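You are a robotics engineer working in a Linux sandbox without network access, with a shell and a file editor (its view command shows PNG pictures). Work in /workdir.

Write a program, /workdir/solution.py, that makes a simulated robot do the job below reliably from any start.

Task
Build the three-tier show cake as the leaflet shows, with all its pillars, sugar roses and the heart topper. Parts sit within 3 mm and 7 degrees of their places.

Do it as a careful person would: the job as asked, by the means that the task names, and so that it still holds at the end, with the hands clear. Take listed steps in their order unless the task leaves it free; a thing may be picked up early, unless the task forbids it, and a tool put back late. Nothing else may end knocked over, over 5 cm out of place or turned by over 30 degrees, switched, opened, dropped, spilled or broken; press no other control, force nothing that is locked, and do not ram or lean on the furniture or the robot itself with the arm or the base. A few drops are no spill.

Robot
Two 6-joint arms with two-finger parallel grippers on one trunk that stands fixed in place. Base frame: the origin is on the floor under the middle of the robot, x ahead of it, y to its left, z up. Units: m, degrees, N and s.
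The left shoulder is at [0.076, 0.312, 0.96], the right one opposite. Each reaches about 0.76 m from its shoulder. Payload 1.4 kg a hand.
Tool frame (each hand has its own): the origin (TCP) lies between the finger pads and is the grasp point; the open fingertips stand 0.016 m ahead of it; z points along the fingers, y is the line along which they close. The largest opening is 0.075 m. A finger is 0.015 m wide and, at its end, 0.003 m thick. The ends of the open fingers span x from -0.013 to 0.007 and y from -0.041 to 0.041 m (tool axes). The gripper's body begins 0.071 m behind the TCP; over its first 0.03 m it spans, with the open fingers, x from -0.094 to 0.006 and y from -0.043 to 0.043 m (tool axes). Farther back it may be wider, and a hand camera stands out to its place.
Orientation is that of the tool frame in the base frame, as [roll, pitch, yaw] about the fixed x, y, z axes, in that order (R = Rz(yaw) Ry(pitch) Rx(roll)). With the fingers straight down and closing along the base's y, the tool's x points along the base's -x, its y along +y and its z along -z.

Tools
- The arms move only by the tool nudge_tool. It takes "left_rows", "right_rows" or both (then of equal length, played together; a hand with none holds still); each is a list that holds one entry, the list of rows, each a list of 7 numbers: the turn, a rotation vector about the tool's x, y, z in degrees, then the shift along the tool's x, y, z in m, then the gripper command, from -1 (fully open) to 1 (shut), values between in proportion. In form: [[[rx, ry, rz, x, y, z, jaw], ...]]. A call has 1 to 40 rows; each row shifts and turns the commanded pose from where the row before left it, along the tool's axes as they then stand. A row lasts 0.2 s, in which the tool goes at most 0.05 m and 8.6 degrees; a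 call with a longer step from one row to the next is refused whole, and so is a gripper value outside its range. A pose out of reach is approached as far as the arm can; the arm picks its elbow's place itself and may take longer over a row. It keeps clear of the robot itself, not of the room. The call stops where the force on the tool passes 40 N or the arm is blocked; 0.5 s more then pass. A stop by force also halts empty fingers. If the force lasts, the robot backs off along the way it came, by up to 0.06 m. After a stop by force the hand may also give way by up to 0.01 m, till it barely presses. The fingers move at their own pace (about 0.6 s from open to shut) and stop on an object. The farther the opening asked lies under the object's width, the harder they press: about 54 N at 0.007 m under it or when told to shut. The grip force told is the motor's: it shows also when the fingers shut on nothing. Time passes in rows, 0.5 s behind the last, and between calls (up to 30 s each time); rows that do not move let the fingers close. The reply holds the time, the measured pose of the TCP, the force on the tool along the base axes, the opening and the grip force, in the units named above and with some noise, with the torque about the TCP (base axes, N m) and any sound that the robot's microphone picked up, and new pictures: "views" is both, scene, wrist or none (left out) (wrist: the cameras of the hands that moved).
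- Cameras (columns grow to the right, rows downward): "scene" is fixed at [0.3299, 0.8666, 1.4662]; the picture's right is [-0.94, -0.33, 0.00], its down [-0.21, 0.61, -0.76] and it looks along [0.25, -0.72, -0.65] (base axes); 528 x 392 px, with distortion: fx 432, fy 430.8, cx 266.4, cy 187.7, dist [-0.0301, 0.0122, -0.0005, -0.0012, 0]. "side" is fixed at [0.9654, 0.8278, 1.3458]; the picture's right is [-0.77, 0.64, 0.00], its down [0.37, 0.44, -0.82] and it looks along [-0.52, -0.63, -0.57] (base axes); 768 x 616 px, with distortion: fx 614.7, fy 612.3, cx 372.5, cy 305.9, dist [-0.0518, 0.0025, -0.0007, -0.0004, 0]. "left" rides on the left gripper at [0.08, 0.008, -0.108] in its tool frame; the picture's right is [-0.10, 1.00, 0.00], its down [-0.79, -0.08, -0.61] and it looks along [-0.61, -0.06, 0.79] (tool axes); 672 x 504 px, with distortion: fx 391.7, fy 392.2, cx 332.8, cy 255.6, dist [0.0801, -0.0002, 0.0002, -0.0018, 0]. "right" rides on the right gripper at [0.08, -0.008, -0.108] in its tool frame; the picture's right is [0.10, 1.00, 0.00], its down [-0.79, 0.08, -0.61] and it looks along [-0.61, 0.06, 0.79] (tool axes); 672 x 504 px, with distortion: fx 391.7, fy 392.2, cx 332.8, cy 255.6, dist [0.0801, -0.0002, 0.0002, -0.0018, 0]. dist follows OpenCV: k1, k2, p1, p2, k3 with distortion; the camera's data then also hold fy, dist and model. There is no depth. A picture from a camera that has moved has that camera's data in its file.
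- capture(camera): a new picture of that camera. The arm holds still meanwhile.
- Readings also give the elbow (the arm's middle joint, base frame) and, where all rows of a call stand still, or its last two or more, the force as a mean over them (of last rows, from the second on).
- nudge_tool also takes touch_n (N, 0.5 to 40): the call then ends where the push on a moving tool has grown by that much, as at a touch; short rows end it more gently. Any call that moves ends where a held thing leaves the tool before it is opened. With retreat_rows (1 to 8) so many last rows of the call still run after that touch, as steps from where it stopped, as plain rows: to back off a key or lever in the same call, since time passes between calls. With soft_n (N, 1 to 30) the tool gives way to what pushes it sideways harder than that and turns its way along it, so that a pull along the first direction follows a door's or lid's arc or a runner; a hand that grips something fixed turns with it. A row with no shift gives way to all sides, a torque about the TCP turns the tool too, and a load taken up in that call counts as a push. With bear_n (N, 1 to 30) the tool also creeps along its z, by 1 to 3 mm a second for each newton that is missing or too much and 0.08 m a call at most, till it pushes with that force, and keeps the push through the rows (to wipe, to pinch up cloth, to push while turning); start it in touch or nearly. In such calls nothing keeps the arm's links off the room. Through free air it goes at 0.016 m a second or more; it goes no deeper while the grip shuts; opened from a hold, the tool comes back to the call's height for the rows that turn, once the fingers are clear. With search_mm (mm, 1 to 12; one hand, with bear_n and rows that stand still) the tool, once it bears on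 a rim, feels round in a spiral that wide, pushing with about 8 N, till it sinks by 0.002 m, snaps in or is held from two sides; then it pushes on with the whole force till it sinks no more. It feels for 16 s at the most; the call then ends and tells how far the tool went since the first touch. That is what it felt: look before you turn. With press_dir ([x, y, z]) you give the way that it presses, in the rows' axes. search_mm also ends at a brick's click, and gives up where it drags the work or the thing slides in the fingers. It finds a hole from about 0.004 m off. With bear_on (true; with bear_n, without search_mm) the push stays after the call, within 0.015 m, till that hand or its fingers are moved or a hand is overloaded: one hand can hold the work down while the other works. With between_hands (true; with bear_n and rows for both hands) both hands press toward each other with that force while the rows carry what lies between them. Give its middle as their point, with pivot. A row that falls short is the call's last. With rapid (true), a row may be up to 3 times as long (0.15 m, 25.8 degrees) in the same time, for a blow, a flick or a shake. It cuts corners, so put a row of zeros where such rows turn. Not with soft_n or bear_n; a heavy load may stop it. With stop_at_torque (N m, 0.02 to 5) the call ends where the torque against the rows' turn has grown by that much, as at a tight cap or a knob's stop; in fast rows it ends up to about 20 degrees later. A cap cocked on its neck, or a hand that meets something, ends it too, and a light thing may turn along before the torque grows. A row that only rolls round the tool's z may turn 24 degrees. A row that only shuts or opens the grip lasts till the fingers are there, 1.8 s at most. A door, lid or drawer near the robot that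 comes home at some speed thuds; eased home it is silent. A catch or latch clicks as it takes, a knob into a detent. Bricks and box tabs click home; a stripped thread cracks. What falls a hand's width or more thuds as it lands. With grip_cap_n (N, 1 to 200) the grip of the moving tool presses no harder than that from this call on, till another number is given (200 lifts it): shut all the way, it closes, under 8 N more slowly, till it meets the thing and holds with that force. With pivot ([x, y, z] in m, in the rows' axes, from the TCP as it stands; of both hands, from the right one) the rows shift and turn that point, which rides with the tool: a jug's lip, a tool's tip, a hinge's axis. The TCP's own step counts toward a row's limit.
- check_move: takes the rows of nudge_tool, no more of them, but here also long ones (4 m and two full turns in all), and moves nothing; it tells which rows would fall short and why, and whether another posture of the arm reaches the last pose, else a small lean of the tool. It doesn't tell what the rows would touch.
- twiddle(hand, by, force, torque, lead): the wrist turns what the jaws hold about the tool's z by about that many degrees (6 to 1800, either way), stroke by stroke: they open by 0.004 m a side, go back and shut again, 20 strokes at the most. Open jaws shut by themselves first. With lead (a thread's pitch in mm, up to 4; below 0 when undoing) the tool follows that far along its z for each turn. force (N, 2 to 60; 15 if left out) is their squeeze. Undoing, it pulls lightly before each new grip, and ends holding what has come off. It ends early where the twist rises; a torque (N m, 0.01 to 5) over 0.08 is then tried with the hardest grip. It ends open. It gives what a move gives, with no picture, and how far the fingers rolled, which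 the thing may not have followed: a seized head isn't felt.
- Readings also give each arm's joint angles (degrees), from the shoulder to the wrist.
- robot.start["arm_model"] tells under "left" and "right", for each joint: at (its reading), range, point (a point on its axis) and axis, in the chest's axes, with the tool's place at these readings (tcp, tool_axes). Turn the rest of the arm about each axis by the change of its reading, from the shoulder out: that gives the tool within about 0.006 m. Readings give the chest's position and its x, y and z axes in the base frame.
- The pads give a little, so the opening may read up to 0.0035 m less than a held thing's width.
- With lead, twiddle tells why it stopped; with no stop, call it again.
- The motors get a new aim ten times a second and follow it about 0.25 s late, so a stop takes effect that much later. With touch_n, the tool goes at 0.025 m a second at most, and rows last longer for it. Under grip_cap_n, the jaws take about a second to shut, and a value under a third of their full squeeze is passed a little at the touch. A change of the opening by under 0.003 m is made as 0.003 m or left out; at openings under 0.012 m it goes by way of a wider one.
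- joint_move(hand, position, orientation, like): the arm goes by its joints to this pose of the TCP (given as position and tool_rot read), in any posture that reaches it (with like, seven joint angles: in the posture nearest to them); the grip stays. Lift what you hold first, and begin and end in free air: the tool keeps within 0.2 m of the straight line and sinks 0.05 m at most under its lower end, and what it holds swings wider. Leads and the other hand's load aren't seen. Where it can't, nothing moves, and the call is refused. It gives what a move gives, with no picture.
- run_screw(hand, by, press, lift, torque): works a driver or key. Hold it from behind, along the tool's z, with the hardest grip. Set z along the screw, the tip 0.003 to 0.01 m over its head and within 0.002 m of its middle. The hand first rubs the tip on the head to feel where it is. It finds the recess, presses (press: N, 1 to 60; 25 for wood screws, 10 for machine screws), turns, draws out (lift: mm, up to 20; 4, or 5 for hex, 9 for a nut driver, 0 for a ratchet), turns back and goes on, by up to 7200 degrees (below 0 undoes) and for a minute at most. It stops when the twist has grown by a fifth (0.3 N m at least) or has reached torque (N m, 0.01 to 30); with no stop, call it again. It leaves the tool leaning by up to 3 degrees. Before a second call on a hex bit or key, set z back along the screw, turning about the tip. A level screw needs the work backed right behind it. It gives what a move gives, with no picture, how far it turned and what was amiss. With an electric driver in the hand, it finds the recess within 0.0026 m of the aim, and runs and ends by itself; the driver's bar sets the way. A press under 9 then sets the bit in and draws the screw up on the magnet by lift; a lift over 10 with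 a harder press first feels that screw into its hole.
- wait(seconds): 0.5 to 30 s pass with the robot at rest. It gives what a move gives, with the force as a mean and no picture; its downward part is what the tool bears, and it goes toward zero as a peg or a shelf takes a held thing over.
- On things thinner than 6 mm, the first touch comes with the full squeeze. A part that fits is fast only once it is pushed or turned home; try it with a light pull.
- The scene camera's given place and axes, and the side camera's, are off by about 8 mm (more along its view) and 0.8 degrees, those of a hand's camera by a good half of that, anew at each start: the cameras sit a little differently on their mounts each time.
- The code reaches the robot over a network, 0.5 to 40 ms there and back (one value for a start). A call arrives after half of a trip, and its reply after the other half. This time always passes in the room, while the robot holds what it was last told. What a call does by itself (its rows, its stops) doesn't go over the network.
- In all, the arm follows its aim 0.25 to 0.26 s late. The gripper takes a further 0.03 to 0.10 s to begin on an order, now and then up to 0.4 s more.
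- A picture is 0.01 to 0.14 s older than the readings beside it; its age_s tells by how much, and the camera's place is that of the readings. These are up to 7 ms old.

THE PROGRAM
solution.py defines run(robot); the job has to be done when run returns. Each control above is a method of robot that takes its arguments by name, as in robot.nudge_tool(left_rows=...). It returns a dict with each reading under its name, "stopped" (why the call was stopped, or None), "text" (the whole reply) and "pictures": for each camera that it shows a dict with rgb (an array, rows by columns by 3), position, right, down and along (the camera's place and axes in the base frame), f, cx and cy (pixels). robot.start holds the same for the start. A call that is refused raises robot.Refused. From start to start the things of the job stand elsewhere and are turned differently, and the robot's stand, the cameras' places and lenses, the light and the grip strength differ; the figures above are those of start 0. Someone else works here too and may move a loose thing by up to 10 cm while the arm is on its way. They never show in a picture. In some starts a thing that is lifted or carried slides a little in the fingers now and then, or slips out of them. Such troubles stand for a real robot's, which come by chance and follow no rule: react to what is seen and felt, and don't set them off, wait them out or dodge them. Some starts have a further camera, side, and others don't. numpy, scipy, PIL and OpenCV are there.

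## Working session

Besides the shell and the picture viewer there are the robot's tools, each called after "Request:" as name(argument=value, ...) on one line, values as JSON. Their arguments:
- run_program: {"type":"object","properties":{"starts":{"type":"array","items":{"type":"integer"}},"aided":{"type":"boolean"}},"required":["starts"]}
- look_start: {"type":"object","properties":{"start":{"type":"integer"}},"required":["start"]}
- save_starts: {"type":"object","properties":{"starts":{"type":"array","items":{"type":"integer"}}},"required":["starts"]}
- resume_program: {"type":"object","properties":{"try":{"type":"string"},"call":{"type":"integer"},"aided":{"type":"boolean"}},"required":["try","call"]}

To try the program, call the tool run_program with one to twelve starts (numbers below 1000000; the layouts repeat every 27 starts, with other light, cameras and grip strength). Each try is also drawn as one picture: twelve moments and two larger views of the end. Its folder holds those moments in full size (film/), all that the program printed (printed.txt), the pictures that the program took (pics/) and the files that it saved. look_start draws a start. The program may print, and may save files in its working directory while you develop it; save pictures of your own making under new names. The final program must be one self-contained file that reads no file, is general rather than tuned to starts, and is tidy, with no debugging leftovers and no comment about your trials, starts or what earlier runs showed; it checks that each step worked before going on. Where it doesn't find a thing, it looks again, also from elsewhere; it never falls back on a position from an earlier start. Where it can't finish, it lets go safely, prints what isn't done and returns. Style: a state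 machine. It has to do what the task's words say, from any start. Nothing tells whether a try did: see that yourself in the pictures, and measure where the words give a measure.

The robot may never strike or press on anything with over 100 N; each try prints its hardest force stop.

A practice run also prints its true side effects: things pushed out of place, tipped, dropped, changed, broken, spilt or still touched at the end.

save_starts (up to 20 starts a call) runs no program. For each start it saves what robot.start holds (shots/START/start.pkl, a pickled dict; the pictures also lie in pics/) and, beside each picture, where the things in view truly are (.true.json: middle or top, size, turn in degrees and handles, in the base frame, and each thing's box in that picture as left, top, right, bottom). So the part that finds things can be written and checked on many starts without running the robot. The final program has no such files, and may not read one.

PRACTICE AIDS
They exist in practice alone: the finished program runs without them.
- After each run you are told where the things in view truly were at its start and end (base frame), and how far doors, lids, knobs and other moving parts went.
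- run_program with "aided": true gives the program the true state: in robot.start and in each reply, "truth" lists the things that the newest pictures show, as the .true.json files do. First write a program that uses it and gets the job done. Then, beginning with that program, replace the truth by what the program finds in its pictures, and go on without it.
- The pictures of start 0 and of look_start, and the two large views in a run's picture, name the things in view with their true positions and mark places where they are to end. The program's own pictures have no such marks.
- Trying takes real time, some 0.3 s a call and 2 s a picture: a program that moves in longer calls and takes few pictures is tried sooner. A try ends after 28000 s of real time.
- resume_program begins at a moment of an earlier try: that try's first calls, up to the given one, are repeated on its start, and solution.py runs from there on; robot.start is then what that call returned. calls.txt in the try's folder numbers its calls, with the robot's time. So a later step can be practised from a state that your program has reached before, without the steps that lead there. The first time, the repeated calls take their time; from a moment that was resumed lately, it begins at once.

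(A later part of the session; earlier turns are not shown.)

```bash
cd /workdir && cat src/55_things* src/10_geom*
```

```text
# ---------------------------------------------------------------- the parts and how they may be held

TABLE = 0.74
OPEN = 75 * MM
ON_TABLE = spread((1, 1, 0), (0, 0, 1))
AZIMUTHS = np.arange(0, 360, 5)


class Part(Body):
    """A thing that goes onto the cake. Its origin lies in the middle of the face that it rests on."""
    symmetry = len(AZIMUTHS)
    peg_spots = [CENTRE]
    weight, least_leeway, stages = 0.0, 5.0, (0.35, 1.0)
    seat = None
    play = spread((0.3, 0.3, 0.2), (0.6, 0.6, 0))

    def __init__(self, belief, name):
        super().__init__(belief, name, None, offset(z=TABLE + RISER_HEIGHT * MM), ON_TABLE, self.shape_when(loose=False))

    def rest_on(self, seat, yaw):
        self.seat, seat.part, self.shape = seat, self, self.shape_when(loose=False)
        self.attach(seat.parent, seat.value @ frame(about_z(wrap(yaw, 360 / self.symmetry))), self.play)

    def ride_in(self, hand, grip, hold):
        """The fingers have closed on it at about `grip`; they centre it, and it settles toward `hold`."""
        if self.seat:
            self.seat.part = self.seat = None
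        self.shape, hand.load = self.shape_when(loose=True), self
        local = inverse(hold) @ grip @ inverse(hand.tool.pose) @ self.pose
        local[1, 3] = inverse(hold)[1, 3]
        self.attach(hand.tool, local, spread(0.8, 1.5))

    @property
    def peg_tips(self):
        return np.array([(*spot, -self.peg) for spot in self.peg_spots])

    @property
    def corners(self):
        return np.concatenate([hull.corners for hull in self.shape.hulls] + [self.peg_tips])

    def approach(self, grasps):
        """Where the open hand comes from, and goes back to."""
        return moved(grasps, 25 * MM * (UP - grasps[..., :3, 2]))

    def holds(self):
        """The grips as they are once the part has settled between the fingers."""
        return self.grips()[0]

    @staticmethod
    def pinches(tilts, pad, tip_heights):
        """Grips that have the part's axis run through the point `pad` of the tool and the fingertips at a height."""
        rotation = tool_rotation(0.0, tilts)
        position = -rotate(rotation, np.array(pad) * MM)
        position[:, 2] = tip_heights * MM - rotate(rotation, np.array([6.5, 0, 15.5]) * MM)[:, 2]
        return frame(about_z(AZIMUTHS)) @ frame(rotation, position)[:, None]


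class Rose(Part):
    peg, squeeze = 22 * MM, 30.0

    def __init__(self, belief, colour):
        self.colour, self.width = colour, (36 if colour == 'red' else 26) * MM
        self.height, self.opening = self.width * 0.73, self.width + 20 * MM
        super().__init__(belief, colour + ' rose')

    def shape_when(self, loose):
        return rose_shape(self.colour, self.width / MM, loose)

    def grips(self):
        tilts = np.arange(15.0, 76, 4)
        grips = self.pinches(tilts, (-3, 0, 8), self.height / MM - 13.5)
        return grips, np.repeat(((tilts - 42) / 25)[:, None] ** 2, len(AZIMUTHS), 1)


class Pillar(Part):
    peg, width, opening, squeeze = 26 * MM, 24 * MM, 44 * MM, 40.0

    def __init__(self, belief, name, height):
        self.height = height * MM
        super().__init__(belief, name)

    def shape_when(self, loose):
        return pillar_shape(self.height / MM, loose)

    def grips(self):
        tilts, depths = combinations(np.arange(20, 85, 4), (26, 34))
        grips = self.pinches(tilts, (-3, 0, -2), self.height / MM - depths)
        return grips, np.repeat((((tilts - 45) / 25) ** 2 + (34 - depths) / 30)[:, None], len(AZIMUTHS), 1)


class Heart(Part):
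    symmetry, peg, width, height, opening, squeeze = 2, 22 * MM, 48 * MM, 55 * MM, 68 * MM, 20.0
    play = spread((0.3, 0.3, 0.2), (0.6, 0.6, 5))

    def shape_when(self, loose):
        return heart_shape(loose)

    def grips(self):
        """By its two edges, from about straight in front or behind."""
        tilts = np.arange(20.0, 89, 3)
        skew = np.abs(wrap(AZIMUTHS, 180))
        cost = ((tilts[:, None] - 45) / 25) ** 2 + np.where(skew <= 5, (skew / 5) ** 2, np.inf)
        return self.pinches(tilts, (-3, 0, 4), 43.5 - 11.5 * np.cos(tilts * DEG) - 9.5 * np.sin(tilts * DEG)), cost


class Tier(Part):
    symmetry, peg, opening, squeeze, least_leeway = 3, 11 * MM, OPEN, 50.0, 8.0
    pegs_seen, stages = False, (0.45, 0.72, 1.0)
    play = spread((0.8, 0.8, 0.3), (0.3, 0.3, 1))

    def __init__(self, belief, name, size, peg_spots, hole_spots):
        self.size, self.peg_spots, self.hole_spots = size, peg_spots, hole_spots
        self.height = self.width = size[2] * MM
        self.weight = 4.3e-6 * size[1] ** 2 * size[2]
        super().__init__(belief, name)

    def shape_when(self, loose):
        return tier_shape(*self.size, self.peg_spots, self.hole_spots)

    def approach(self, grasps):
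        return moved(grasps, -0.7 * self.size[0] * MM * unit(grasps[..., :3, 2] * (1, 1, 0)))

    def bites(self, settled):
        """Grips with one fingertip on the icing and the other finger under the plate, and their widths.

        A deep bite tips the tier as the fingers close, till it lies flat between them. A short one, for
        fingers that have to dip more, keeps the tier level by friction.
        """
        plate, radius, height = self.size
        dips, rolls, sides = combinations((2, 4, 6, 8, 10, 12, 14, 16), (-90, 90), np.arange(-2, 3) * (20 if radius > 60 else 5))
        deep = dips <= 8
        tips = np.sqrt(np.where(deep, max(radius - 21, 31), plate - 0.4 * height) ** 2 - np.maximum(np.abs(sides) - 6, 0) ** 2)
        level = frame(tool_rotation(0.0, 90.0, rolls), np.c_[-tips - 15.5, sides, 0 * sides] * MM)
        rim = apply(inverse(level), np.c_[ring_of(plate * MM, AZIMUTHS), 0 * AZIMUTHS])
        rim = tips + 15.5 - np.where(on_finger(rim, 0.0), rim[..., 2], 0).min(1) / MM
        if settled:
            dips = dips * ~deep
        else:
            tips = tips - deep * height * np.tan(dips * DEG)
        rotation, upward = tool_rotation(0.0, 90 - dips, rolls), np.c_[np.sin(dips * DEG), 0 * dips, np.cos(dips * DEG)]
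        widths = height * upward[:, 2] + (rim - tips) * upward[:, 0]
        middle = np.c_[-tips, sides, 0 * sides + height] - 15.5 * rotation[:, :, 2] - widths[:, None] / 2 * upward
        cost = np.where(deep, (dips / 9) ** 2 + (sides / 50) ** 2, 4 + (dips / 12) ** 4 + (sides / 22) ** 4)
        return frame(about_z(AZIMUTHS)) @ frame(rotation, middle * MM)[:, None], widths * MM, cost

    def holds(self):
        return self.bites(settled=True)[0]

    def grips(self):
        grips, widths, cost = self.bites(settled=False)
        blocked = on_finger(apply(inverse(self.holds()), self.peg_tips), 8 * MM).any(-1)
        return grips, (cost + 2 * (4 * MM / np.maximum(OPEN - widths, MM)) ** 4)[:, None] + np.where(blocked, np.inf, 0)


class Rack(Body):
    def __init__(self, belief, name, hole):
        super().__init__(belief, name, None, offset(z=TABLE), ON_TABLE, rack_shape(hole, []))
        self.hole = hole
        self.seats = [Seat(name, self, spot, RACK_HEIGHT) for spot in RACK_SPOTS]

    def show_empty_holes(self):
        self.shape = rack_shape(self.hole, [seat.value[:2, 3] for seat in self.seats if not seat.part])


class Seat(Solid):
    """Where a part rests on another thing, and the part that rests there."""

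    def __init__(self, name, support, spot, height):
        super().__init__(support, offset(*spot, height * MM), None)
        self.name, self.part = name, None
import itertools

import cv2
import numpy as np
from scipy.sparse.csgraph import dijkstra
from scipy.spatial import ConvexHull
from scipy.spatial.transform import Rotation

MM = 0.001
DEG = np.pi / 180
UP = np.array([0.0, 0.0, 1.0])


# ---------------------------------------------------------------- geometry

def turn(vectors):
    """Rotation matrices of rotation vectors."""
    vectors = np.array(vectors, float)
    return Rotation.from_rotvec(vectors.reshape(-1, 3)).as_matrix().reshape(*vectors.shape, 3)


def turn_vector(rotation):
    return Rotation.from_matrix(rotation).as_rotvec()


def about_z(degrees):
    return turn(np.multiply.outer(degrees, UP * DEG))


def frame(rotation=np.eye(3), position=(0.0, 0.0, 0.0)):
    pose = np.zeros(np.broadcast_shapes(np.shape(rotation)[:-2], np.shape(position)[:-1]) + (4, 4))
    pose[..., :3, :3], pose[..., :3, 3], pose[..., 3, 3] = rotation, position, 1
    return pose


def offset(x=0.0, y=0.0, z=0.0):
    return frame(position=(x, y, z))


def moved(pose, shift):
    return frame(pose[..., :3, :3], pose[..., :3, 3] + shift)


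def rotate(rotation, vectors):
    return (rotation @ np.asarray(vectors)[..., None])[..., 0]


def inverse(pose):
    back = np.swapaxes(pose[..., :3, :3], -1, -2)
    return frame(back, -rotate(back, pose[..., :3, 3]))


def apply(pose, points):
    """Points moved by a pose; many poses each move all the points."""
    shift = pose[:3, 3] if pose.ndim == 2 else pose[..., None, :3, 3]
    return np.asarray(points) @ np.swapaxes(pose[..., :3, :3], -1, -2) + shift


def orthonormal(matrix):
    u, _, vt = np.linalg.svd(np.asarray(matrix, float))
    return u @ vt


def length(vectors):
    return np.linalg.norm(vectors, axis=-1)


def unit(vectors):
    return vectors / np.maximum(length(vectors), 1e-12)[..., None]


def angle_about(axis, first, last):
    """The turn about `axis` (radians) that brings one direction round to another."""
    flat = (first * last).sum(-1) - (first * axis).sum(-1) * (last * axis).sum(-1)
    return np.arctan2((np.cross(first, last) * axis).sum(-1), flat)


def adjoint(pose):
    """Takes a twist (shift, turn) in a frame's own axes to one about the base's origin."""
    rotation = pose[:3, :3]
    return np.block([[rotation, np.cross(pose[:3, 3], rotation.T).T], [np.zeros((3, 3)), rotation]])


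def yaw_of(pose):
    return np.arctan2(pose[1, 0] - pose[0, 1], pose[0, 0] + pose[1, 1]) / DEG


def lean_of(pose):
    return np.arccos(np.clip(pose[2, 2], -1, 1)) / DEG


def wrap(degrees, period=360.0):
    return (degrees + period / 2) % period - period / 2


def ring_of(radius, angles):
    return [(radius * np.cos(a * DEG), radius * np.sin(a * DEG)) for a in angles]


def combinations(*ranges):
    """One array for each range; together they list every combination."""
    return np.array(list(itertools.product(*ranges)), float).T


def tool_rotation(heading, tilt, roll=0.0):
    """Fingers that lean by `tilt` from straight down toward `heading`, rolled about themselves."""
    lean = turn(np.multiply.outer(tilt, [0, -DEG, 0]))
    return about_z(heading) @ lean @ np.diag([-1.0, 1.0, -1.0]) @ about_z(roll)


def blend(first, last, shares):
    vector = turn_vector(first[:3, :3].T @ last[:3, :3])
    return frame(first[:3, :3] @ turn(np.multiply.outer(shares, vector)),
                 first[:3, 3] + np.multiply.outer(shares, last[:3, 3] - first[:3, 3]))


def apart(first, last):
    """Distance (m) and angle (degrees) between two poses."""
    return length(last[:3, 3] - first[:3, 3]), length(turn_vector(first[:3, :3].T @ last[:3, :3])) / DEG


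class Chain:
    """Kinematics of an arm with an upright joint, three parallel ones, and two that meet in the wrist."""
    JOINTS = [0, 1, 3, 4, 5, 6]
    LEAST_BEND = 12 * DEG

    def __init__(self, start, side):
        model = start['arm_model'][side]
        chest = frame(orthonormal(np.array(start['chest axes']).T), start['chest position'])
        self.rest = np.radians(model['at'])[self.JOINTS]
        self.low, self.high = np.radians(model['range'])[self.JOINTS].T
        self.points = apply(chest, np.array(model['point'])[self.JOINTS])
        self.axes = unit(np.array(model['axis'])[self.JOINTS] @ chest[:3, :3].T)
        self.tool = chest @ frame(orthonormal(np.array(model['tool_axes']).T), model['tcp'])
        steps = np.linalg.lstsq(np.c_[self.axes[4], -self.axes[5]], self.points[5] - self.points[4], rcond=None)[0]
        self.wrist = self.points[4] + steps[0] * self.axes[4]
        self.upper, self.fore = np.diff(self.points[1:4], axis=0)
        self.bent = angle_about(self.axes[1], self.upper, self.fore)
        self.low[2] = max(self.low[2], self.rest[2] - self.bent + self.LEAST_BEND)

    def links(self, angles):
        """How each link has moved from the posture at rest."""
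        turns = turn((np.asarray(angles) - self.rest)[..., None] * self.axes)
        motions = frame(turns, self.points - rotate(turns, self.points))
        for i in range(1, 6):
            motions[..., i, :, :] = motions[..., i - 1, :, :] @ motions[..., i, :, :]
        return motions

    def forward(self, angles):
        return self.links(angles)[..., 5, :, :] @ self.tool

    def solve(self, goals):
        """Joint angles for poses of the tool, whatever their ranges; not a number where out of reach."""
        (foot, shoulder, _, hinge), (upright, normal, _, _, swing, roll) = self.points[:4], self.axes
        motion = goals @ inverse(self.tool)
        wrist = rotate(motion[..., :3, :3], self.wrist) + motion[..., :3, 3]
        first = angle_about(upright, self.wrist - foot, wrist - foot)
        back = turn(np.multiply.outer(-first, upright))
        wrist, rotation = foot + rotate(back, wrist - foot), back @ motion[..., :3, :3]
        new_roll = rotate(rotation, roll)
        new_swing = unit(np.cross(normal, new_roll)) * np.sign(swing @ np.cross(normal, roll))
        pitch = angle_about(normal, swing, new_swing)
        pitched = turn(np.multiply.outer(pitch, normal))
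        reach = wrist + rotate(pitched, hinge - self.wrist) - shoulder
        upper, fore, bent = self.upper, self.fore, self.bent
        cosine = (length(reach) ** 2 - upper @ upper - fore @ fore) / (2 * length(upper) * length(fore))
        third = np.sign(bent) * np.arccos(np.clip(cosine, -1, 1)) - bent
        second = angle_about(normal, upper + rotate(turn(np.multiply.outer(third, normal)), fore), reach)
        changes = np.stack([first, second, third, pitch - second - third,
                            angle_about(new_swing, rotate(pitched, roll), new_roll),
                            angle_about(new_roll, new_swing, rotate(rotation, swing))], -1)
        middle = (self.low + self.high) / 2
        return np.where(np.abs(cosine)[..., None] < 1, middle + wrap(self.rest + changes - middle, 2 * np.pi), np.nan)

    def leeway(self, angles):
        """How far (degrees) the joints stand from the nearest end of a range."""
        return np.nan_to_num(np.minimum(angles - self.low, self.high - angles).min(-1) / DEG, nan=-180.0)
```

```bash
cd /workdir && cat src/40_belief* src/50_sight*
```

```text
# ---------------------------------------------------------------- what is where

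def spread(shift=(0, 0, 0), angle=(0, 0, 0)):
    """Standard deviations of a pose, from mm and degrees."""
    return np.r_[np.broadcast_to(shift, 3) * MM, np.broadcast_to(angle, 3) * DEG]


class Belief:
    """One Gaussian over the errors of all frames: joints, camera mounts and things."""

    def __init__(self):
        self.frames, self.covariance = [], np.zeros((0, 0))

    def add(self, owner, deviations):
        size = len(self.covariance)
        self.covariance = np.pad(self.covariance, (0, len(deviations)))
        slot = np.arange(size, size + len(deviations))
        self.covariance[slot, slot] = np.square(deviations)
        self.frames.append(owner)
        return slot

    def loosen(self, slot, root):
        self.covariance[np.ix_(slot, slot)] += root @ root.T

    def forget(self, slot, deviations, keep=0.0):
        self.covariance[slot, :] *= keep
        self.covariance[:, slot] *= keep
        self.loosen(slot, np.diag(np.sqrt(1 - keep ** 2) * deviations))

    def correct(self, change):
        for owner in self.frames:
            owner.correct(change)

    def snapshot(self):
        return self.covariance.copy(), [owner.value.copy() for owner in self.frames]

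    def restore(self, snapshot):
        self.covariance = snapshot[0].copy()
        for owner, value in zip(self.frames, snapshot[1]):
            owner.value = value.copy()

    def root(self):
        """A matrix that takes unit normal noise to errors."""
        values, vectors = np.linalg.eigh(self.covariance)
        keep = values > 1e-14
        return vectors[:, keep] * np.sqrt(values[keep])


class Solid:
    """A shape that rides on a frame (or on the base); what lies within `halo` of it counts as hidden."""

    def __init__(self, parent, local, shape, halo=0.0):
        self.parent, self.value, self.shape, self.halo = parent, np.array(local), shape, halo

    @property
    def pose(self):
        return self.parent.pose @ self.value if self.parent else self.value

    def slope(self):
        return self.parent.slope()

    def rides_on(self, other):
        return self is other or isinstance(self.parent, Solid) and self.parent.rides_on(other)


class Body(Solid):
    """A solid, or a bare frame, whose place on its parent is in doubt."""

    def __init__(self, belief, name, parent, local, deviations, shape=None):
        super().__init__(parent, local, shape)
        self.belief, self.name = belief, name
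        self.slot = belief.add(self, deviations)

    def attach(self, parent, local, deviations):
        self.parent, self.value = parent, np.array(local)
        self.belief.forget(self.slot, deviations)

    def loosen(self, deviations):
        """Adds doubt: along its parent's axes if it has a parent, else along its own."""
        self.belief.loosen(self.slot, (adjoint(inverse(self.value)) if self.parent else np.eye(6)) * deviations)

    def correct(self, change):
        twist = change[self.slot]
        if twist.any():
            self.value = self.value @ frame(turn(twist[3:]), twist[:3])

    def slope(self):
        """The twist of this frame for each error of the belief."""
        slope = self.parent.slope() if self.parent else np.zeros((6, len(self.belief.covariance)))
        slope[:, self.slot] += adjoint(self.pose)
        return slope


class Joints:
    """The tool's frame as the errors of an arm's foot and of its joint readings place it."""

    def __init__(self, belief, chain):
        self.chain, self.angles = chain, chain.rest
        self.foot = Body(belief, 'foot', None, offset(*chain.points[0]), spread(4, 0.5))
        self.value = np.zeros(6)
        self.slot = belief.add(self, np.radians([0.8, 0.7, 0.8, 2.2, 1.3, 3.0]))

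    @property
    def stand(self):
        return self.foot.pose @ offset(*-self.chain.points[0])

    def links(self, angles):
        return self.stand @ self.chain.links(angles + self.value)

    @property
    def pose(self):
        return self.links(self.angles)[5] @ self.chain.tool

    def correct(self, change):
        self.value = self.value + change[self.slot]

    def slope(self):
        links, slope = self.links(self.angles), self.foot.slope()
        axes = rotate(links[:, :3, :3], self.chain.axes)
        points = rotate(links[:, :3, :3], self.chain.points) + links[:, :3, 3]
        slope[:, self.slot] += np.c_[np.cross(points, axes), axes].T
        return slope


# ---------------------------------------------------------------- fitting shapes to pictures

def hidden(eye, points, solids):
    """Whether any of the solids lies between the eye and each point."""
    covered, points = np.zeros(len(points), bool), points + 4 * MM * unit(eye - points)
    for solid in solids:
        back = inverse(solid.pose)
        local_eye, local_points = apply(back, eye), apply(back, points)
        for hull in solid.shape.hulls:
            covered |= hull.hides(local_eye, local_points, solid.halo)
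    return covered


class Sight:
    """A picture together with the frame of its camera; fits the belief to the edges in it."""
    EDGE_NOISE = 1.6
    CANDIDATES = 5
    ROUND = ('board', 'cake', 'plate')

    def __init__(self, picture, camera, solids):
        self.picture, self.camera, self.solids, self.belief = picture, camera, solids, camera.belief
        self.random = np.random.default_rng(0)
        self.shares = {}

    @property
    def eye(self):
        return self.camera.pose[:3, 3]

    def pixels(self, points):
        return self.picture.project(apply(inverse(self.camera.pose), points))

    def outline(self, body, spacing):
        """The body's edges in the base frame, about `spacing` pixels apart."""
        pose, eye = body.pose, self.eye
        step = spacing * max(length(pose[:3, 3] - eye), 0.1) / self.picture.focal[0]
        return body.shape.edges(apply(inverse(pose), eye), step).placed(pose)

    def edges(self, body, spacing=7.0):
        """Those of the body's edges that the picture shows."""
        edges, eye = self.outline(body, spacing), self.eye
        ahead = (edges.points - eye) @ self.camera.pose[:3, 2] > 0.03
        edges = edges[ahead & self.picture.holds(self.pixels(edges.points))]
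        return edges[~hidden(eye, edges.points, [solid for solid in self.solids if solid is not body])]

    def normals(self, edges):
        """The edges' pixels, their normals in the picture, and how a shift of each point moves it along those."""
        pixels = self.pixels(edges.points)
        flow = np.stack([(self.pixels(edges.points + 1e-5 * axis) - pixels) / 1e-5 for axis in np.eye(3)], -1)
        normal = unit(np.einsum('nij,nj->ni', flow, edges.along))[:, ::-1] * [1, -1]
        normal *= np.where(np.einsum('ni,nij,nj->n', normal, flow, edges.outward) < 0, -1, 1)[:, None]
        return pixels, normal, np.einsum('ni,nij->nj', normal, flow)

    def candidates(self, edges, pixels, normal, reach):
        """The best few edges of the picture along each normal: their offsets and merits."""
        offsets = np.arange(-reach - 3, reach + 4)
        line = pixels[:, None] + offsets[:, None] * normal[:, None]
        side = 2 * normal[:, None, ::-1] * [1, -1]
        tones = [lookup(self.picture.tone, line + k * side) for k in (-1, 0, 1)]
        tone = sum(tones) / 3
        across = length(tone[:, 4:-2] - tone[:, 2:-4])
        strength = np.maximum(across - 0.35 * length(tones[2] - tones[0])[:, 3:-3], 0)
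        merit = strength ** 2 / (strength ** 2 + 0.45 ** 2)
        fall = np.zeros_like(merit)
        for names, sign in ((edges.inner, 1), (edges.outer, -1)):
            for material in sorted(set(names) - {''}):
                rows = (names == material) & (edges.inner != edges.outer)
                like = lookup(self.picture.likeness(material), line[rows])
                fall[rows] += sign * (like[:, :-6] + like[:, 1:-5] - like[:, 5:-1] - like[:, 6:]) / 2
        merit *= np.interp(fall, [-0.3, 0.0, 0.4], [0.05, 0.35, 1.0])
        before, here, after = across[:, :-2], across[:, 1:-1], across[:, 2:]
        peak = (here > before) & (here >= after) & self.picture.holds(line[:, 4:-4], 2)
        exact = offsets[4:-4] + 0.5 * (before - after) / np.minimum(before - 2 * here + after, -1e-6)
        merit = np.where(peak, merit[:, 1:-1], 0)
        best = np.argsort(-merit * np.exp(-0.3 * (offsets[4:-4] / reach) ** 2), axis=1)[:, :self.CANDIDATES]
        return np.take_along_axis(np.where(peak, exact, 0), best, 1), np.take_along_axis(merit, best, 1)

    def match(self, slope, offsets, merits, blur, centre, starts, width):
        """Errors (in units of the prior) that bring the most edge points onto candidates."""
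        guesses, noise = np.array(starts), self.EDGE_NOISE ** 2 + 4 * blur ** 2
        for sigma in np.r_[np.geomspace(width, 0.9, 7), [0.9] * 3]:
            window = sigma ** 2 + blur ** 2
            miss = offsets - (guesses @ slope.T)[..., None]
            likely = merits * np.exp(-0.5 * miss ** 2 / window[:, None])
            total = likely.sum(2)
            weight = total / (total + 0.06) / (noise + sigma ** 2 - 0.81)
            aim = (likely * offsets).sum(2) / np.maximum(total, 1e-12)
            weighted = weight[:, None] * slope.T
            guesses = np.linalg.solve(weighted @ slope + np.eye(len(centre)),
                                      weighted @ aim[..., None] + centre[:, None])[..., 0]
        worth = 0.4 * np.log(total + 0.06).sum(1) - 0.5 * ((guesses - centre) ** 2).sum(1)
        best = np.argmax(worth)
        return guesses[best], weight[best], total[best]

    def fit(self, bodies, round_only=False):
        """Corrects the belief; tells which share of the bodies' edge points fits (0 if too few are in view)."""
        root = self.belief.root()
        state = self.search(bodies, root)
        for attempt, most_doubt in enumerate((10.0, 3.0, 1.5, 1.0)):
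            pieces = [self.edges(body) for body in bodies]
            pieces = [piece[np.isin(piece.label, self.ROUND) | (not round_only)] for piece in pieces]
            edges, owner = Edges.join(pieces), np.repeat(np.arange(len(bodies)), [len(piece.points) for piece in pieces])
            if len(owner) < 12:
                return 0.0
            pixels, normal, pull = self.normals(edges)
            twist, own = np.c_[pull, np.cross(edges.points, pull)], self.camera.slope()
            slope = np.concatenate([twist[owner == i] @ (body.slope() - own) for i, body in enumerate(bodies)]) @ root
            doubt = min(np.percentile(length(slope), 80), most_doubt)
            offsets, merits = self.candidates(edges, pixels, normal, int(3 * doubt + 4))
            _, sizes, axes = np.linalg.svd(slope, full_matrices=False)
            axes = axes[sizes > 0.02]
            starts = self.random.normal(size=(1 if attempt > 1 else 24, len(axes)))
            starts *= np.minimum(1, doubt * np.sqrt(len(owner) / 3) / sizes[:len(axes)])
            starts[0] = 0
            step, weight, total = self.match(slope @ axes.T, offsets, merits, edges.blur * length(pull), -axes @ state,
                                             starts, max(1.2, doubt * 0.5))
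            self.belief.correct(root @ (step @ axes))
            state += step @ axes
        self.belief.covariance = root @ np.linalg.solve((slope.T * weight) @ slope + np.eye(len(state)), root.T)
        self.shares = {body: (total[owner == i] > 0.08).mean() for i, body in enumerate(bodies) if (owner == i).sum() > 7}
        return (total > 0.08).mean()

    def search(self, bodies, root):
        """Where the doubt is too wide for edges to be matched, moves the belief to where the colours fit."""
        state = np.zeros(root.shape[1])
        for narrowing in (1.0, 0.25):
            centre = bodies[0].pose[:3, 3]
            slope = adjoint(offset(*-centre)) @ (bodies[0].slope() - self.camera.slope()) @ root
            axes = np.linalg.svd(slope, full_matrices=False)[2]
            doubt = narrowing * np.linalg.norm(slope[:3], 2)
            if doubt < 0.02 * length(centre - self.eye):
                break
            score, best = self.colour_score(bodies, doubt), np.zeros((1, len(axes)))
            for scale, count in ((1.1, int(np.clip(doubt / (0.03 * MM), 400, 4000))), (0.15, 400), (0.05, 200)):
                steps = best[np.arange(count) % len(best)] + narrowing * scale * self.random.normal(size=(count, len(axes)))
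                twists = steps @ axes @ slope.T
                worth = score(frame(turn(twists[:, 3:]), centre + twists[:, :3]) @ offset(*-centre))
                best = steps[np.argsort(0.004 * length(steps + axes @ state) ** 2 - worth)[:8]]
            self.belief.correct(root @ (best[0] @ axes))
            state += best[0] @ axes
        return state

    def colour_score(self, bodies, doubt):
        """A function that tells how well the bodies' colours fit after each of many rigid motions."""
        edges = Edges.join([self.outline(body, 14.0) for body in bodies])
        edges = edges[edges.outer != 'dark']
        eye, to_camera, depth = self.eye, inverse(self.camera.pose), np.clip(doubt / 5, 5 * MM, 10 * MM)
        across = unit(np.cross(edges.along, edges.points - eye))
        across *= np.where((across * edges.outward).sum(1) < 0, -1, 1)[:, None]
        columns, rows = np.meshgrid(*(np.arange(0, size + 8, 8) for size in self.picture.size))
        far = (length(bodies[0].pose[:3, 3] - eye) + 2 * doubt) * self.picture.rays(np.c_[columns.ravel(), rows.ravel()])
        free = ~hidden(eye, apply(self.camera.pose, far), [solid for solid in self.solids if solid not in bodies])
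        free = np.float32(free).reshape(rows.shape)
        maps = {name: cv2.GaussianBlur(self.picture.likeness(name), (0, 0), 2.0) for name in sorted(set(edges.inner))}

        def score(motions):
            if len(motions) > 500:
                return np.r_[score(motions[:500]), score(motions[500:])]
            motions, total = to_camera @ motions, np.zeros(len(motions))
            for name, like in maps.items():
                points, step = edges.points[edges.inner == name], across[edges.inner == name]
                for inward, outward in ((0.4, 0.4), (0.7, 1.0)):
                    inside, outside = (self.picture.project(apply(motions, points + k * depth * step))
                                       for k in (-inward, outward))
                    seen = self.picture.holds(inside) * self.picture.holds(outside)
                    seen = seen * lookup(free, inside / 8) * lookup(free, outside / 8)
                    total += (seen * (lookup(like, inside) - lookup(like, outside))).sum(1)
            return total / max(2 * len(edges.points), 1)
        return score

    def support(self, bodies):
        """How well the picture bears out the edges that aren't round about a cake's axis."""
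        edges = Edges.join([self.edges(body, 3.0) for body in bodies])
        edges = edges[~np.isin(edges.label, self.ROUND)]
        if not len(edges.points):
            return 0.0
        offsets, merits = self.candidates(edges, *self.normals(edges)[:2], 5)
        return ((merits * np.exp(-0.5 * (offsets / 2) ** 2)).max(1) - 0.1).sum()
```

```bash
cd /workdir && cat dev/wrap.py dev/stiff.py dev/tail.sh dev/build.sh dev/edit.py dev/ov.py; ls runs; ls runs/013_start1 | head -30
```

```text
# ================================================================ development wrapper
import time as _time, pickle as _pickle, traceback as _tb, os as _os
_LOG = open('log.txt', 'w'); _T0 = _time.time(); _REC = []; _N = dict(pic=0, call=0, ov=0); _B = [None]; _TRUTH = [[]]
def _log(*a):
    print(*a, file=_LOG, flush=True)
def _r(v, k=1000, d=1):
    return np.round(np.asarray(v, float) * k, d).tolist()
class _Robot:
    def __init__(self, robot):
        self._robot, self.start, self.Refused = robot, robot.start, robot.Refused
        _REC.append(('start', {}, self._pack(robot.start)))
    def _pack(self, r):
        r = dict(r)
        r['pictures'] = {k: dict(v, rgb=cv2.imencode('.png', np.asarray(v['rgb']))[1] if k in ('left', 'right') and not _REC else None) for k, v in (r.get('pictures') or {}).items()}
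        return r
    def __getattr__(self, name):
        def call(**kw):
            r = getattr(self._robot, name)(**kw); _N['call'] += 1
            _REC.append((name, kw, self._pack(r)))
            if name == 'capture': _N['pic'] += 1
            if r.get('truth'): _TRUTH[0] = r['truth']
            if r.get('stopped'): _log('   STOPPED', r['stopped'])
            for k in r:
                if 'sound' in k and r[k]: _log('   SOUND', r[k])
            return r
        return call
def _overlay(sight, bodies, name):
    im = (255 * (sight.picture.rgb / 255.) ** .75).astype(np.uint8)
    for b in bodies:
        for p in sight.pixels(sight.edges(b, 6.0).points):
            cv2.circle(im, (int(round(p[0] * 4)), int(round(p[1] * 4))), 3, (0, 255, 0), -1, cv2.LINE_AA, 2)
    _os.makedirs('ov', exist_ok=True)
    cv2.imwrite(name, im[::-1, ::-1, ::-1], [cv2.IMWRITE_JPEG_QUALITY, 88])
_fit0, _track0, _play0, _settle0 = Sight.fit, Bench.track, Hand.play, Hand.settle
_SH = []
def _fit(self, bodies, **kw):
    s = _fit0(self, bodies, **kw); _SH.append(('r' if kw else '') + '%.2f' % s); return s
class _Pickler(_pickle.Pickler):
    def persistent_id(self, o):
        if isinstance(o, type) and globals().get(o.__name__) is o: return o.__name__
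        if isinstance(o, _Robot): return 'robot'
        if isinstance(o, Picture): return 'picture'
def _dumps(o):
    import io; f = io.BytesIO(); _Pickler(f).dump(o); return f.getvalue()
def _track(self, sight, thing, doubts, *more):
    before = _dumps((self, sight, thing, doubts, more))
    del _SH[:]; t = _time.time(); rel0 = inverse(sight.camera.pose) @ thing.pose
    ok = _track0(self, sight, thing, doubts, *more)
    if (len(_SH) > 1 or not ok or thing.parent) and _N['pic'] > 4:
        import gzip; _os.makedirs('snap', exist_ok=True); gzip.open(f'snap/{_N["pic"]:03d}{"h" if thing.parent else "s"}.gz', 'wb', 1).write(before)
    d, a = apart(rel0, inverse(sight.camera.pose) @ thing.pose); side = 'LR'[sight.camera is self.hands[1].camera]
    extra = ''
    if thing.parent: extra = ' inhand %s lean %.1f' % (_r(thing.value[:3, 3]), lean_of(thing.pose))
    low = [(b.name, round(float(v), 2)) for b, v in sight.shares.items() if v < .55]
    _log(f'   pic{_N["pic"]} {side} {thing.name}: {"ok" if ok else "FAIL"} {" ".join(_SH)} moved {d*1e3:.1f}mm {a:.1f}deg at {_r(thing.pose[:3,3])} yaw {yaw_of(thing.pose):.1f}{extra} {low or ""} {_time.time()-t:.1f}s')
    sight.drawn = getattr(sight, 'drawn', []) + [b for b in self.things if b.rides_on(thing) and ok]
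    _overlay(sight, sight.drawn, f'ov/{_N["pic"]:03d}.jpg')
    return ok
def _play(self, poses, **kw):
    try: _play0(self, poses, **kw)
    finally: _log(f'      c{_N["call"]} {self.side[0].upper()} rows {len(poses)} at {_r(self.tool.pose[:3,3])} lead {_r(self.command[:3,3]-self.reading[:3,3])} gap {self.gap*1e3:.1f} sq {self.squeeze:.0f} F {_r(self.force,1,0)}')
def _settle(self, goal, *a, **kw):
    n = _N['call']; _settle0(self, goal, *a, **kw)
    _log(f'    settle {_N["call"]-n} calls miss {_r(goal[:3,3]-self.tool.pose[:3,3])} {apart(goal,self.tool.pose)[1]:.1f}deg')
Sight.fit, Bench.track, Hand.play, Hand.settle = _fit, _track, _play, _settle
def _wrap_state(name):
    f = getattr(Builder, name)
    def g(self, *a):
        _B[0] = self; p = self.plan
        _log(f'== {name} [{_time.time()-_T0:.0f}s c{_N["call"]}]', (f'{p.part.name} {p.hand.side} tilt {np.degrees(np.arccos(-p.grip[2,2])):.0f} cost {p.cost:.1f} seat {p.seat.name}' if p and name == 'reach' else ''), *a)
        out = f(self, *a)
        if p and _TRUTH[0] and name in ('lift', 'align', 'insert', 'release', 'grasp'):
            c = [t for t in _TRUTH[0] if t['name'].split()[0] == p.part.name.split()[0]]
            if c:
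                t = min(c, key=lambda t: length(np.array(t['centre'][:2]) - p.part.pose[:2, 3])); _log('    truth', t['centre'], t.get('yaw'), 'tilt', t.get('tilt'), t.get('foot_top_z'))
        return out
    g.__name__ = name; setattr(Builder, name, g)
for _n in [n for n, f in vars(Builder).items() if callable(f) and not isinstance(f, staticmethod) and f.__code__.co_argcount == 1 and n not in ('__init__', 'run', 'watch')] + [n for n in ('recover',) if hasattr(Builder, n)]:
    _wrap_state(_n)
_run0 = run
def run(robot):
    try: _run0(_Robot(robot))
    except Exception:
        _log(_tb.format_exc()); print(_tb.format_exc()[-600:])
    finally:
        _pickle.dump(_REC, open('rec.pkl', 'wb'))
        done = sum(bool(s.part) for s in _B[0].seats) if _B[0] else 0
        _log('END', done); print(f'placed {done}/14, {_N["call"]} calls, {_N["pic"]} pictures, {_time.time()-_T0:.0f} s')
from plan1 import *
np.set_printoptions(precision=2,suppress=True,linewidth=200)
from scipy.spatial.transform import Rotation as Rot
def replay(run):
    rec=pickle.load(open(f'runs/{run}/rec.pkl','rb')); st=rec[0][2]; out=[]
    ch={h:S.Chain(st,h) for h in('left','right')}
    P=lambda r,h:S.frame(Rot.from_euler('xyz',r[h+'_tool_rot'],degrees=True).as_matrix(),r[h+'_position'])
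    cmd={h:P(st,h) for h in ch}
    for n,(name,kw,r) in enumerate(rec):
        if name!='nudge_tool': continue
        for h in ch:
            if h+'_rows' in kw:
                for row in kw[h+'_rows'][0]: cmd[h]=cmd[h]@S.frame(S.turn(np.radians(row[:3])),row[3:6])
                q=ch[h].solve(P(r,h)); qc=ch[h].solve(cmd[h]); links=ch[h].links(q)
                ax=S.rotate(links[:,:3,:3],ch[h].axes); pt=S.rotate(links[:,:3,:3],ch[h].points)+links[:,:3,3]
                J=np.c_[np.cross(ax,P(r,h)[:3,3]-pt),ax]
                out.append(dict(n=n,h=h,q=q,lead=qc-q,J=J,w=np.r_[r[h+'_contact_force'],r[h+'_ft_torque']],r=r))
                if r['stopped']: cmd[h]=P(r,h)
    return out
if __name__=='__main__':
    for run in ('012_start20','012_start10'):
        D=replay(run)
        for h in('left','right'):
            d=[x for x in D if x['h']==h and x['n']<300]
            T=np.array([x['J']@x['w'] for x in d]); Ld=np.degrees([x['lead'] for x in d])
            print(run,h,len(d))
            for j in range(6):
                A=np.c_[Ld[:,j],np.ones(len(d))]; c=np.linalg.lstsq(A,T[:,j],rcond=None)[0]
                print(f'   j{j} K {-c[0]*57.3:6.1f} Nm/rad off {c[1]:.2f} res {np.std(A@c-T[:,j]):.2f} lead pct',np.percentile(Ld[:,j],[2,15,50,85,98]))
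    for x in replay('012_start20'):
        if x['n']>300 and x['n']<335: print(x['n'],'q',np.degrees(x['q']).round(0),'lead',np.degrees(x['lead']),'tau',x['J']@x['w'],'Jz',x['J'][:,2])
#!/bin/bash
# tail.sh run(e.g. 13_1) pattern [filter] [nth last]: log from the last match of pattern on
f=/workdir/runs/$(printf %03d $((10#${1%_*})))_start${1#*_}/log.txt; n=$(grep -n "$2" $f | tail -${4:-1} | head -1 | cut -d: -f1); tail -n +$n $f | grep -v "${3:-^$}" | sed -E 's/ [0-9.]+s$//; s/^ +/ /; s/\.0([],])/\1/g; s/, /,/g' | cut -c1-165
#!/bin/bash
# build.sh [extra files]: concatenates src into solution.py (drops the ~ marks of fitted numbers)
cd /workdir; cat src/*.py "$@" | sed -E 's/~(-?[0-9]+\.[0-9]+)/\1/g' > solution.py
def sub(p,*pairs):
    p='/workdir/'+(p if '/' in p else 'src/'+p); s=open(p).read()
    for a,b in zip(pairs[::2],pairs[1::2]):
        assert a in s,(p,a); s=s.replace(a,b)
    open(p,'w').write(s)
def cut(p,first,last,new):
    p='/workdir/'+(p if '/' in p else 'src/'+p); s=open(p).read(); a=s.index(first); b=s.index(last,a) if last else len(s)
    open(p,'w').write(s[:a]+new+s[b:])
import sys,cv2,numpy as np
# ov.py run cols scale n n n ...
run,cols,scale=sys.argv[1],int(sys.argv[2]),float(sys.argv[3]); import glob
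d='/workdir/runs/%03d_start%s'%(int(run.split('_')[0]),run.split('_')[1]) if not run.startswith('tmp') else '/workdir/'+run
ims=[]
for n in sys.argv[4:]:
    n,_,box=n.partition(':'); im=cv2.imread(f'{d}/ov/{int(n):03d}.jpg')
    if box: x0,y0,x1,y1=map(int,box.split(',')); im=im[y0:y1,x0:x1]
    im=cv2.resize(im,None,fx=scale,fy=scale,interpolation=cv2.INTER_AREA if scale<1 else cv2.INTER_CUBIC); cv2.putText(im,n,(4,16),0,.55,(0,255,255),2); ims.append(im)
w=max(i.shape[1] for i in ims);h=max(i.shape[0] for i in ims); cols=min(cols,len(ims))
W=np.zeros((h*((len(ims)+cols-1)//cols),w*cols,3),np.uint8)
for k,i in enumerate(ims): W[(k//cols)*h:(k//cols)*h+i.shape[0],(k%cols)*w:(k%cols)*w+i.shape[1]]=i
cv2.imwrite('/workdir/tmp/o.png',W)
003_start1
004_start0
005_start0
006_start0
006_start1
006_start2
006_start3
006_start4
006_start5
007_start0
008_start0
009_start0
010_start0
011_start10
011_start2
012_start10
012_start2
012_start20
013_start1
013_start10
013_start13
013_start2
013_start20
013_start7
calls.txt
film
film.png
log.txt
ov
pics
printed.txt
rec.pkl
snap
solution.py
```

```bash
cd /workdir && dev/tail.sh 13_7 "== release" "^$" 1 | head -50; echo ------; dev/tail.sh 13_20 "== release" "^$" 1 | head -40
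```

```text
== release [639s c333] 
 c334 L rows 4 at [522.2,69,921.2] lead [1.4,-0.4,-0.5] gap 66.0 sq 47 F [-0,0,2]
 c335 L rows 1 at [522.3,69.3,920.7] lead [1.3,-0.7,0] gap 75.1 sq 0 F [1,1,-1]
 c336 L rows 3 at [522.7,70.6,921.2] lead [1,0.7,1.5] gap 75.1 sq 0 F [1,0,-1]
 settle 1 calls miss [0.4,0.5,0.7] 0.2deg
 c337 L rows 5 at [502.5,85.5,919.5] lead [-0.8,1.7,5.5] gap 75.1 sq 0 F [0,-1,-1]
 c338 L rows 4 at [497.8,90.5,925.1] lead [-8.9,6.1,1.7] gap 75.1 sq 0 F [-0,-0,-1]
== recover [646s c338] 
== recover [646s c338] 
 c339 L rows 1 at [497.8,90.5,925] lead [-8.9,6.1,1.8] gap 75.1 sq 0 F [0,-1,-1]
== recover [646s c339] 
== recover [646s c339] 
 c340 L rows 1 at [497.8,90.5,925] lead [-8.9,6.1,1.8] gap 75.1 sq 0 F [0,0,-1]
== recover [647s c340] 
== recover [647s c340] 
 c341 L rows 1 at [497.8,90.5,925] lead [-8.9,6.1,1.8] gap 75.1 sq 0 F [1,-0,-1]
END 8
------
== release [591s c313] 
 c314 L rows 4 at [475.9,74.1,922.8] lead [0,1.6,-1.9] gap 66.0 sq 50 F [-1,-0,0]
 c315 L rows 1 at [476.4,74.2,923.5] lead [-0.5,1.5,-2.6] gap 75.1 sq 0 F [-0,0,-0]
 settle 0 calls miss [-0.4,0.5,0.1] 0.2deg
 c316 L rows 5 at [456.8,87.2,939.5] lead [-1.9,2.5,-5.5] gap 75.1 sq 0 F [0,-0,-2]
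 c317 L rows 5 at [442.9,97.9,922.2] lead [-2,2.5,-7.1] gap 75.1 sq 0 F [1,-0,2]
== recover [599s c317] 
== recover [599s c317] 
 c318 L rows 1 at [442.9,98,922.2] lead [-2,2.4,-7.1] gap 75.1 sq 0 F [1,0,1]
== recover [600s c318] 
== recover [600s c318] 
 c319 L rows 1 at [442.9,98,922.2] lead [-2,2.4,-7.1] gap 75.1 sq 0 F [1,-0,0]
== recover [600s c319] 
== recover [600s c319] 
 c320 L rows 1 at [442.9,98,922.2] lead [-2,2.4,-7.1] gap 75.1 sq 0 F [1,0,1]
END 8
```

```bash
cd /workdir && dev/tail.sh 13_2 "== reach" "^$" 1 | head -60; cat dev/plan1.py dev/lib.py
```

```text
== reach [100s c50] pink rose right tilt 63 cost 2.0 seat pink rose
 c51 R rows 11 at [450.9,-193.7,829.4] lead [0.9,-2.4,2] gap 45.9 sq 0 F [1,1,-1]
 pic20 R flower rack: ok 0.95 moved 2.4mm 0.3deg at [538.9,-174,740] yaw 1.4 
== grasp [104s c52] 
 c53 R rows 3 at [451.5,-197.4,830.4] lead [1.2,-1.1,1.8] gap 45.9 sq 0 F [-0,1,-1]
 settle 1 calls miss [0.2,1.3,0.3] 0.1deg
 c54 R rows 4 at [459.9,-198,818.6] lead [1.1,-0.5,-1.2] gap 45.9 sq 0 F [-1,0,0]
 settle 1 calls miss [-0.6,0,-0.6] 0.2deg
 pic21 R flower rack: ok 0.97 moved 0.4mm 0.1deg at [538.8,-174,740] yaw 1.4 
 c56 R rows 5 at [472.7,-203.1,793.3] lead [2.4,0.7,-0.9] gap 45.9 sq 0 F [-1,0,1]
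 c57 R rows 3 at [474.7,-200.1,795.8] lead [2.2,1.8,2.9] gap 45.9 sq 0 F [0,-0,-2]
 c58 R rows 3 at [473.3,-201.9,795.2] lead [-0.7,-0.1,-1.7] gap 45.9 sq 0 F [0,-0,1]
 settle 3 calls miss [0.1,0.5,-0.8] 0.2deg
 pic22 R flower rack: ok 1.00 moved 0.8mm 0.2deg at [538.7,-173.9,740] yaw 1.6 
 c60 R rows 3 at [472.9,-201.4,794.1] lead [0.1,0.4,-2.2] gap 45.9 sq 0 F [-1,-1,0]
 settle 1 calls miss [0.4,-0.1,0.3] 0.2deg
 c61 R rows 3 at [472.5,-201.6,793] lead [0.5,0.6,-1.1] gap 24.4 sq 28 F [0,1,-0]
 truth [0.481,-0.202,0.774] -119.0 tilt 0 [0.754,0.795]
== lift [114s c61] 
 c62 R rows 4 at [472.4,-201.6,804.8] lead [1.4,0.8,2] gap 24.4 sq 28 F [0,-0,-1]
 c63 R rows 6 at [472.2,-201.9,832.3] lead [1.4,0.6,3.8] gap 24.4 sq 27 F [0,0,-2]
 pic23 R pink rose: ok 0.67 moved 4.4mm 8.1deg at [483.8,-201.1,816.2] yaw 8.5 inhand [9.6,3.6,18.1] lean 4.1 
 truth [0.481,-0.203,0.814] -119.0 tilt 0 [0.793,0.834]
== carry [118s c64] 
 c65 L rows 16 at [253.4,470.6,987.4] lead [-4.2,1.4,1.7] gap 74.9 sq 0 F [2,0,-0]
== recover [122s c65] 
== recover [122s c65] 
END 1
import os; os.environ['OMP_NUM_THREADS']='1'; os.environ['OPENBLAS_NUM_THREADS']='1'
from scene import *
import time
S=load(); SH=shapes(S)
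class Fake: pass
def setup(s,dx=0,dy=0):
    r=Fake(); r.start=pickle.load(open(f'shots/{s}/start.pkl','rb')); B=S.Belief(); H={h:S.Hand(r,B,h) for h in('left','right')}
    T=truth(s); fixed=[]; parts=[]
    if not any(t['name'].startswith('medium') for t in T) or not any(t['name'].startswith('small d') for t in T): return None
    for k,p in poses(S,T):
        a=()
        if k=='large': p=S.moved(p,(dx,dy,0))
        if k in('large','prack','frack','riser'): fixed.append(S.Body(B,k,None,p,S.ON_TABLE,SH[k]))
        elif k in('pink','red','yellow'): parts.append(S.Rose(B,k,*a))
        elif k in('long','short'): parts.append(S.Pillar(B,k+' pillar',62 if k=='long' else 46,*a))
        elif k=='heart': parts.append(S.Heart(B,k,*a))
        elif k=='medium': parts.append(S.Tier(B,k,S.MEDIUM_SIZE,S.LONG_PILLAR_SPOTS,S.SHORT_PILLAR_SPOTS,*a))
        else: parts.append(S.Tier(B,k,S.SMALL_SIZE,S.SHORT_PILLAR_SPOTS,[],*a))
        if k not in('large','prack','frack','riser'): parts[-1].value=p
    return (H,fixed,parts) if len(parts)==14 else None
if __name__=='__main__':
  for s in range(int(sys.argv[1]),int(sys.argv[2])):
    x=setup(s) or (s+27<40 and setup(s+27))
    if not x: continue
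    H,fixed,parts=x; L=[b for b in fixed if b.name=='large'][0]; F=[b for b in fixed if b.name=='frack'][0]; line=f'{s:2d} {L.pose[0,3]:.2f} {S.yaw_of(L.pose):3.0f}|'; t0=time.time()
    steps=[('red',(0,0),87)]+[('pink',p,87) for p in S.ROSE_SPOTS]+[('long',p,87) for p in S.LONG_PILLAR_SPOTS]+[('medium',(0,0),149),('yellow',(0,0),215)]+[('short',p,215) for p in S.SHORT_PILLAR_SPOTS]+[('small',(0,0),261),('heart',(0,0),317)]
    only=sys.argv[3].split(',') if len(sys.argv)>3 else None
    for k,spot,z in steps:
        seat=S.Seat(k,L,spot,z); C=[p for p in parts if p.name.startswith(k) and not p.seat]; p=C[0]
        for leg in range(2*(not only or k in only)):
            spare=[S.Seat('spare',F,q,36) for q in S.RACK_SPOTS] if k=='heart' else []
            t=min([S.plan_transfer(H.values(),p,seat,spare,S.ROOM+fixed+[o for o in parts if o is not p]) for p in C],key=lambda t:t.cost); p=t.part
            tilt=np.degrees(np.arccos(-t.grip[2,2])); line+=f' {k[0]}{t.hand.side[0].upper()}{tilt:.0f}:{t.cost:.0f}'
            if t.seat is seat: break
            p.value=t.rest(); line+=f'>{spare.index(t.seat)}/{t.yaw}'
        p.value=seat.pose; p.seat=seat
    print(line,f'{time.time()-t0:.0f}s',flush=True)
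import sys,re,glob,types,json,pickle,os
sys.path.insert(0,'/workdir/dev')
import numpy as np, cv2
from PIL import Image
from util import loadpic, grid, truth
TAG=re.compile(r'~(-?\d+\.\d+)')
def source(values=None, files=None):
    text=''.join(open(f).read() for f in files or sorted(glob.glob('/workdir/src/*.py')))
    it=iter(values) if values is not None else None
    return TAG.sub(lambda m: '(%r)'%float(next(it)) if it else m.group(1), text)
def load(values=None, files=None):
    m=types.ModuleType('sol'); exec(compile(source(values,files),'sol','exec'),m.__dict__); return m
def overlay(S,sight,bodies,zoom=1,box=None,flip=True,gamma=.7,spacing=5.0):
    im=(255*(sight.picture.rgb/255.)**gamma).astype(np.uint8)
    im=cv2.resize(im,None,fx=zoom,fy=zoom,interpolation=cv2.INTER_CUBIC)
    for b in bodies:
        e=sight.edges(b,spacing)
        for p in sight.pixels(e.points):
            q=(p+.5)*zoom-.5; cv2.circle(im,(int(round(q[0]*4)),int(round(q[1]*4))),3,(0,255,0),-1,cv2.LINE_AA,2)
    if flip and im.shape[1]==int(672*zoom): im=im[::-1,::-1]
    if box: im=im[int(box[1]*zoom):int(box[3]*zoom),int(box[0]*zoom):int(box[2]*zoom)]
    return im
```

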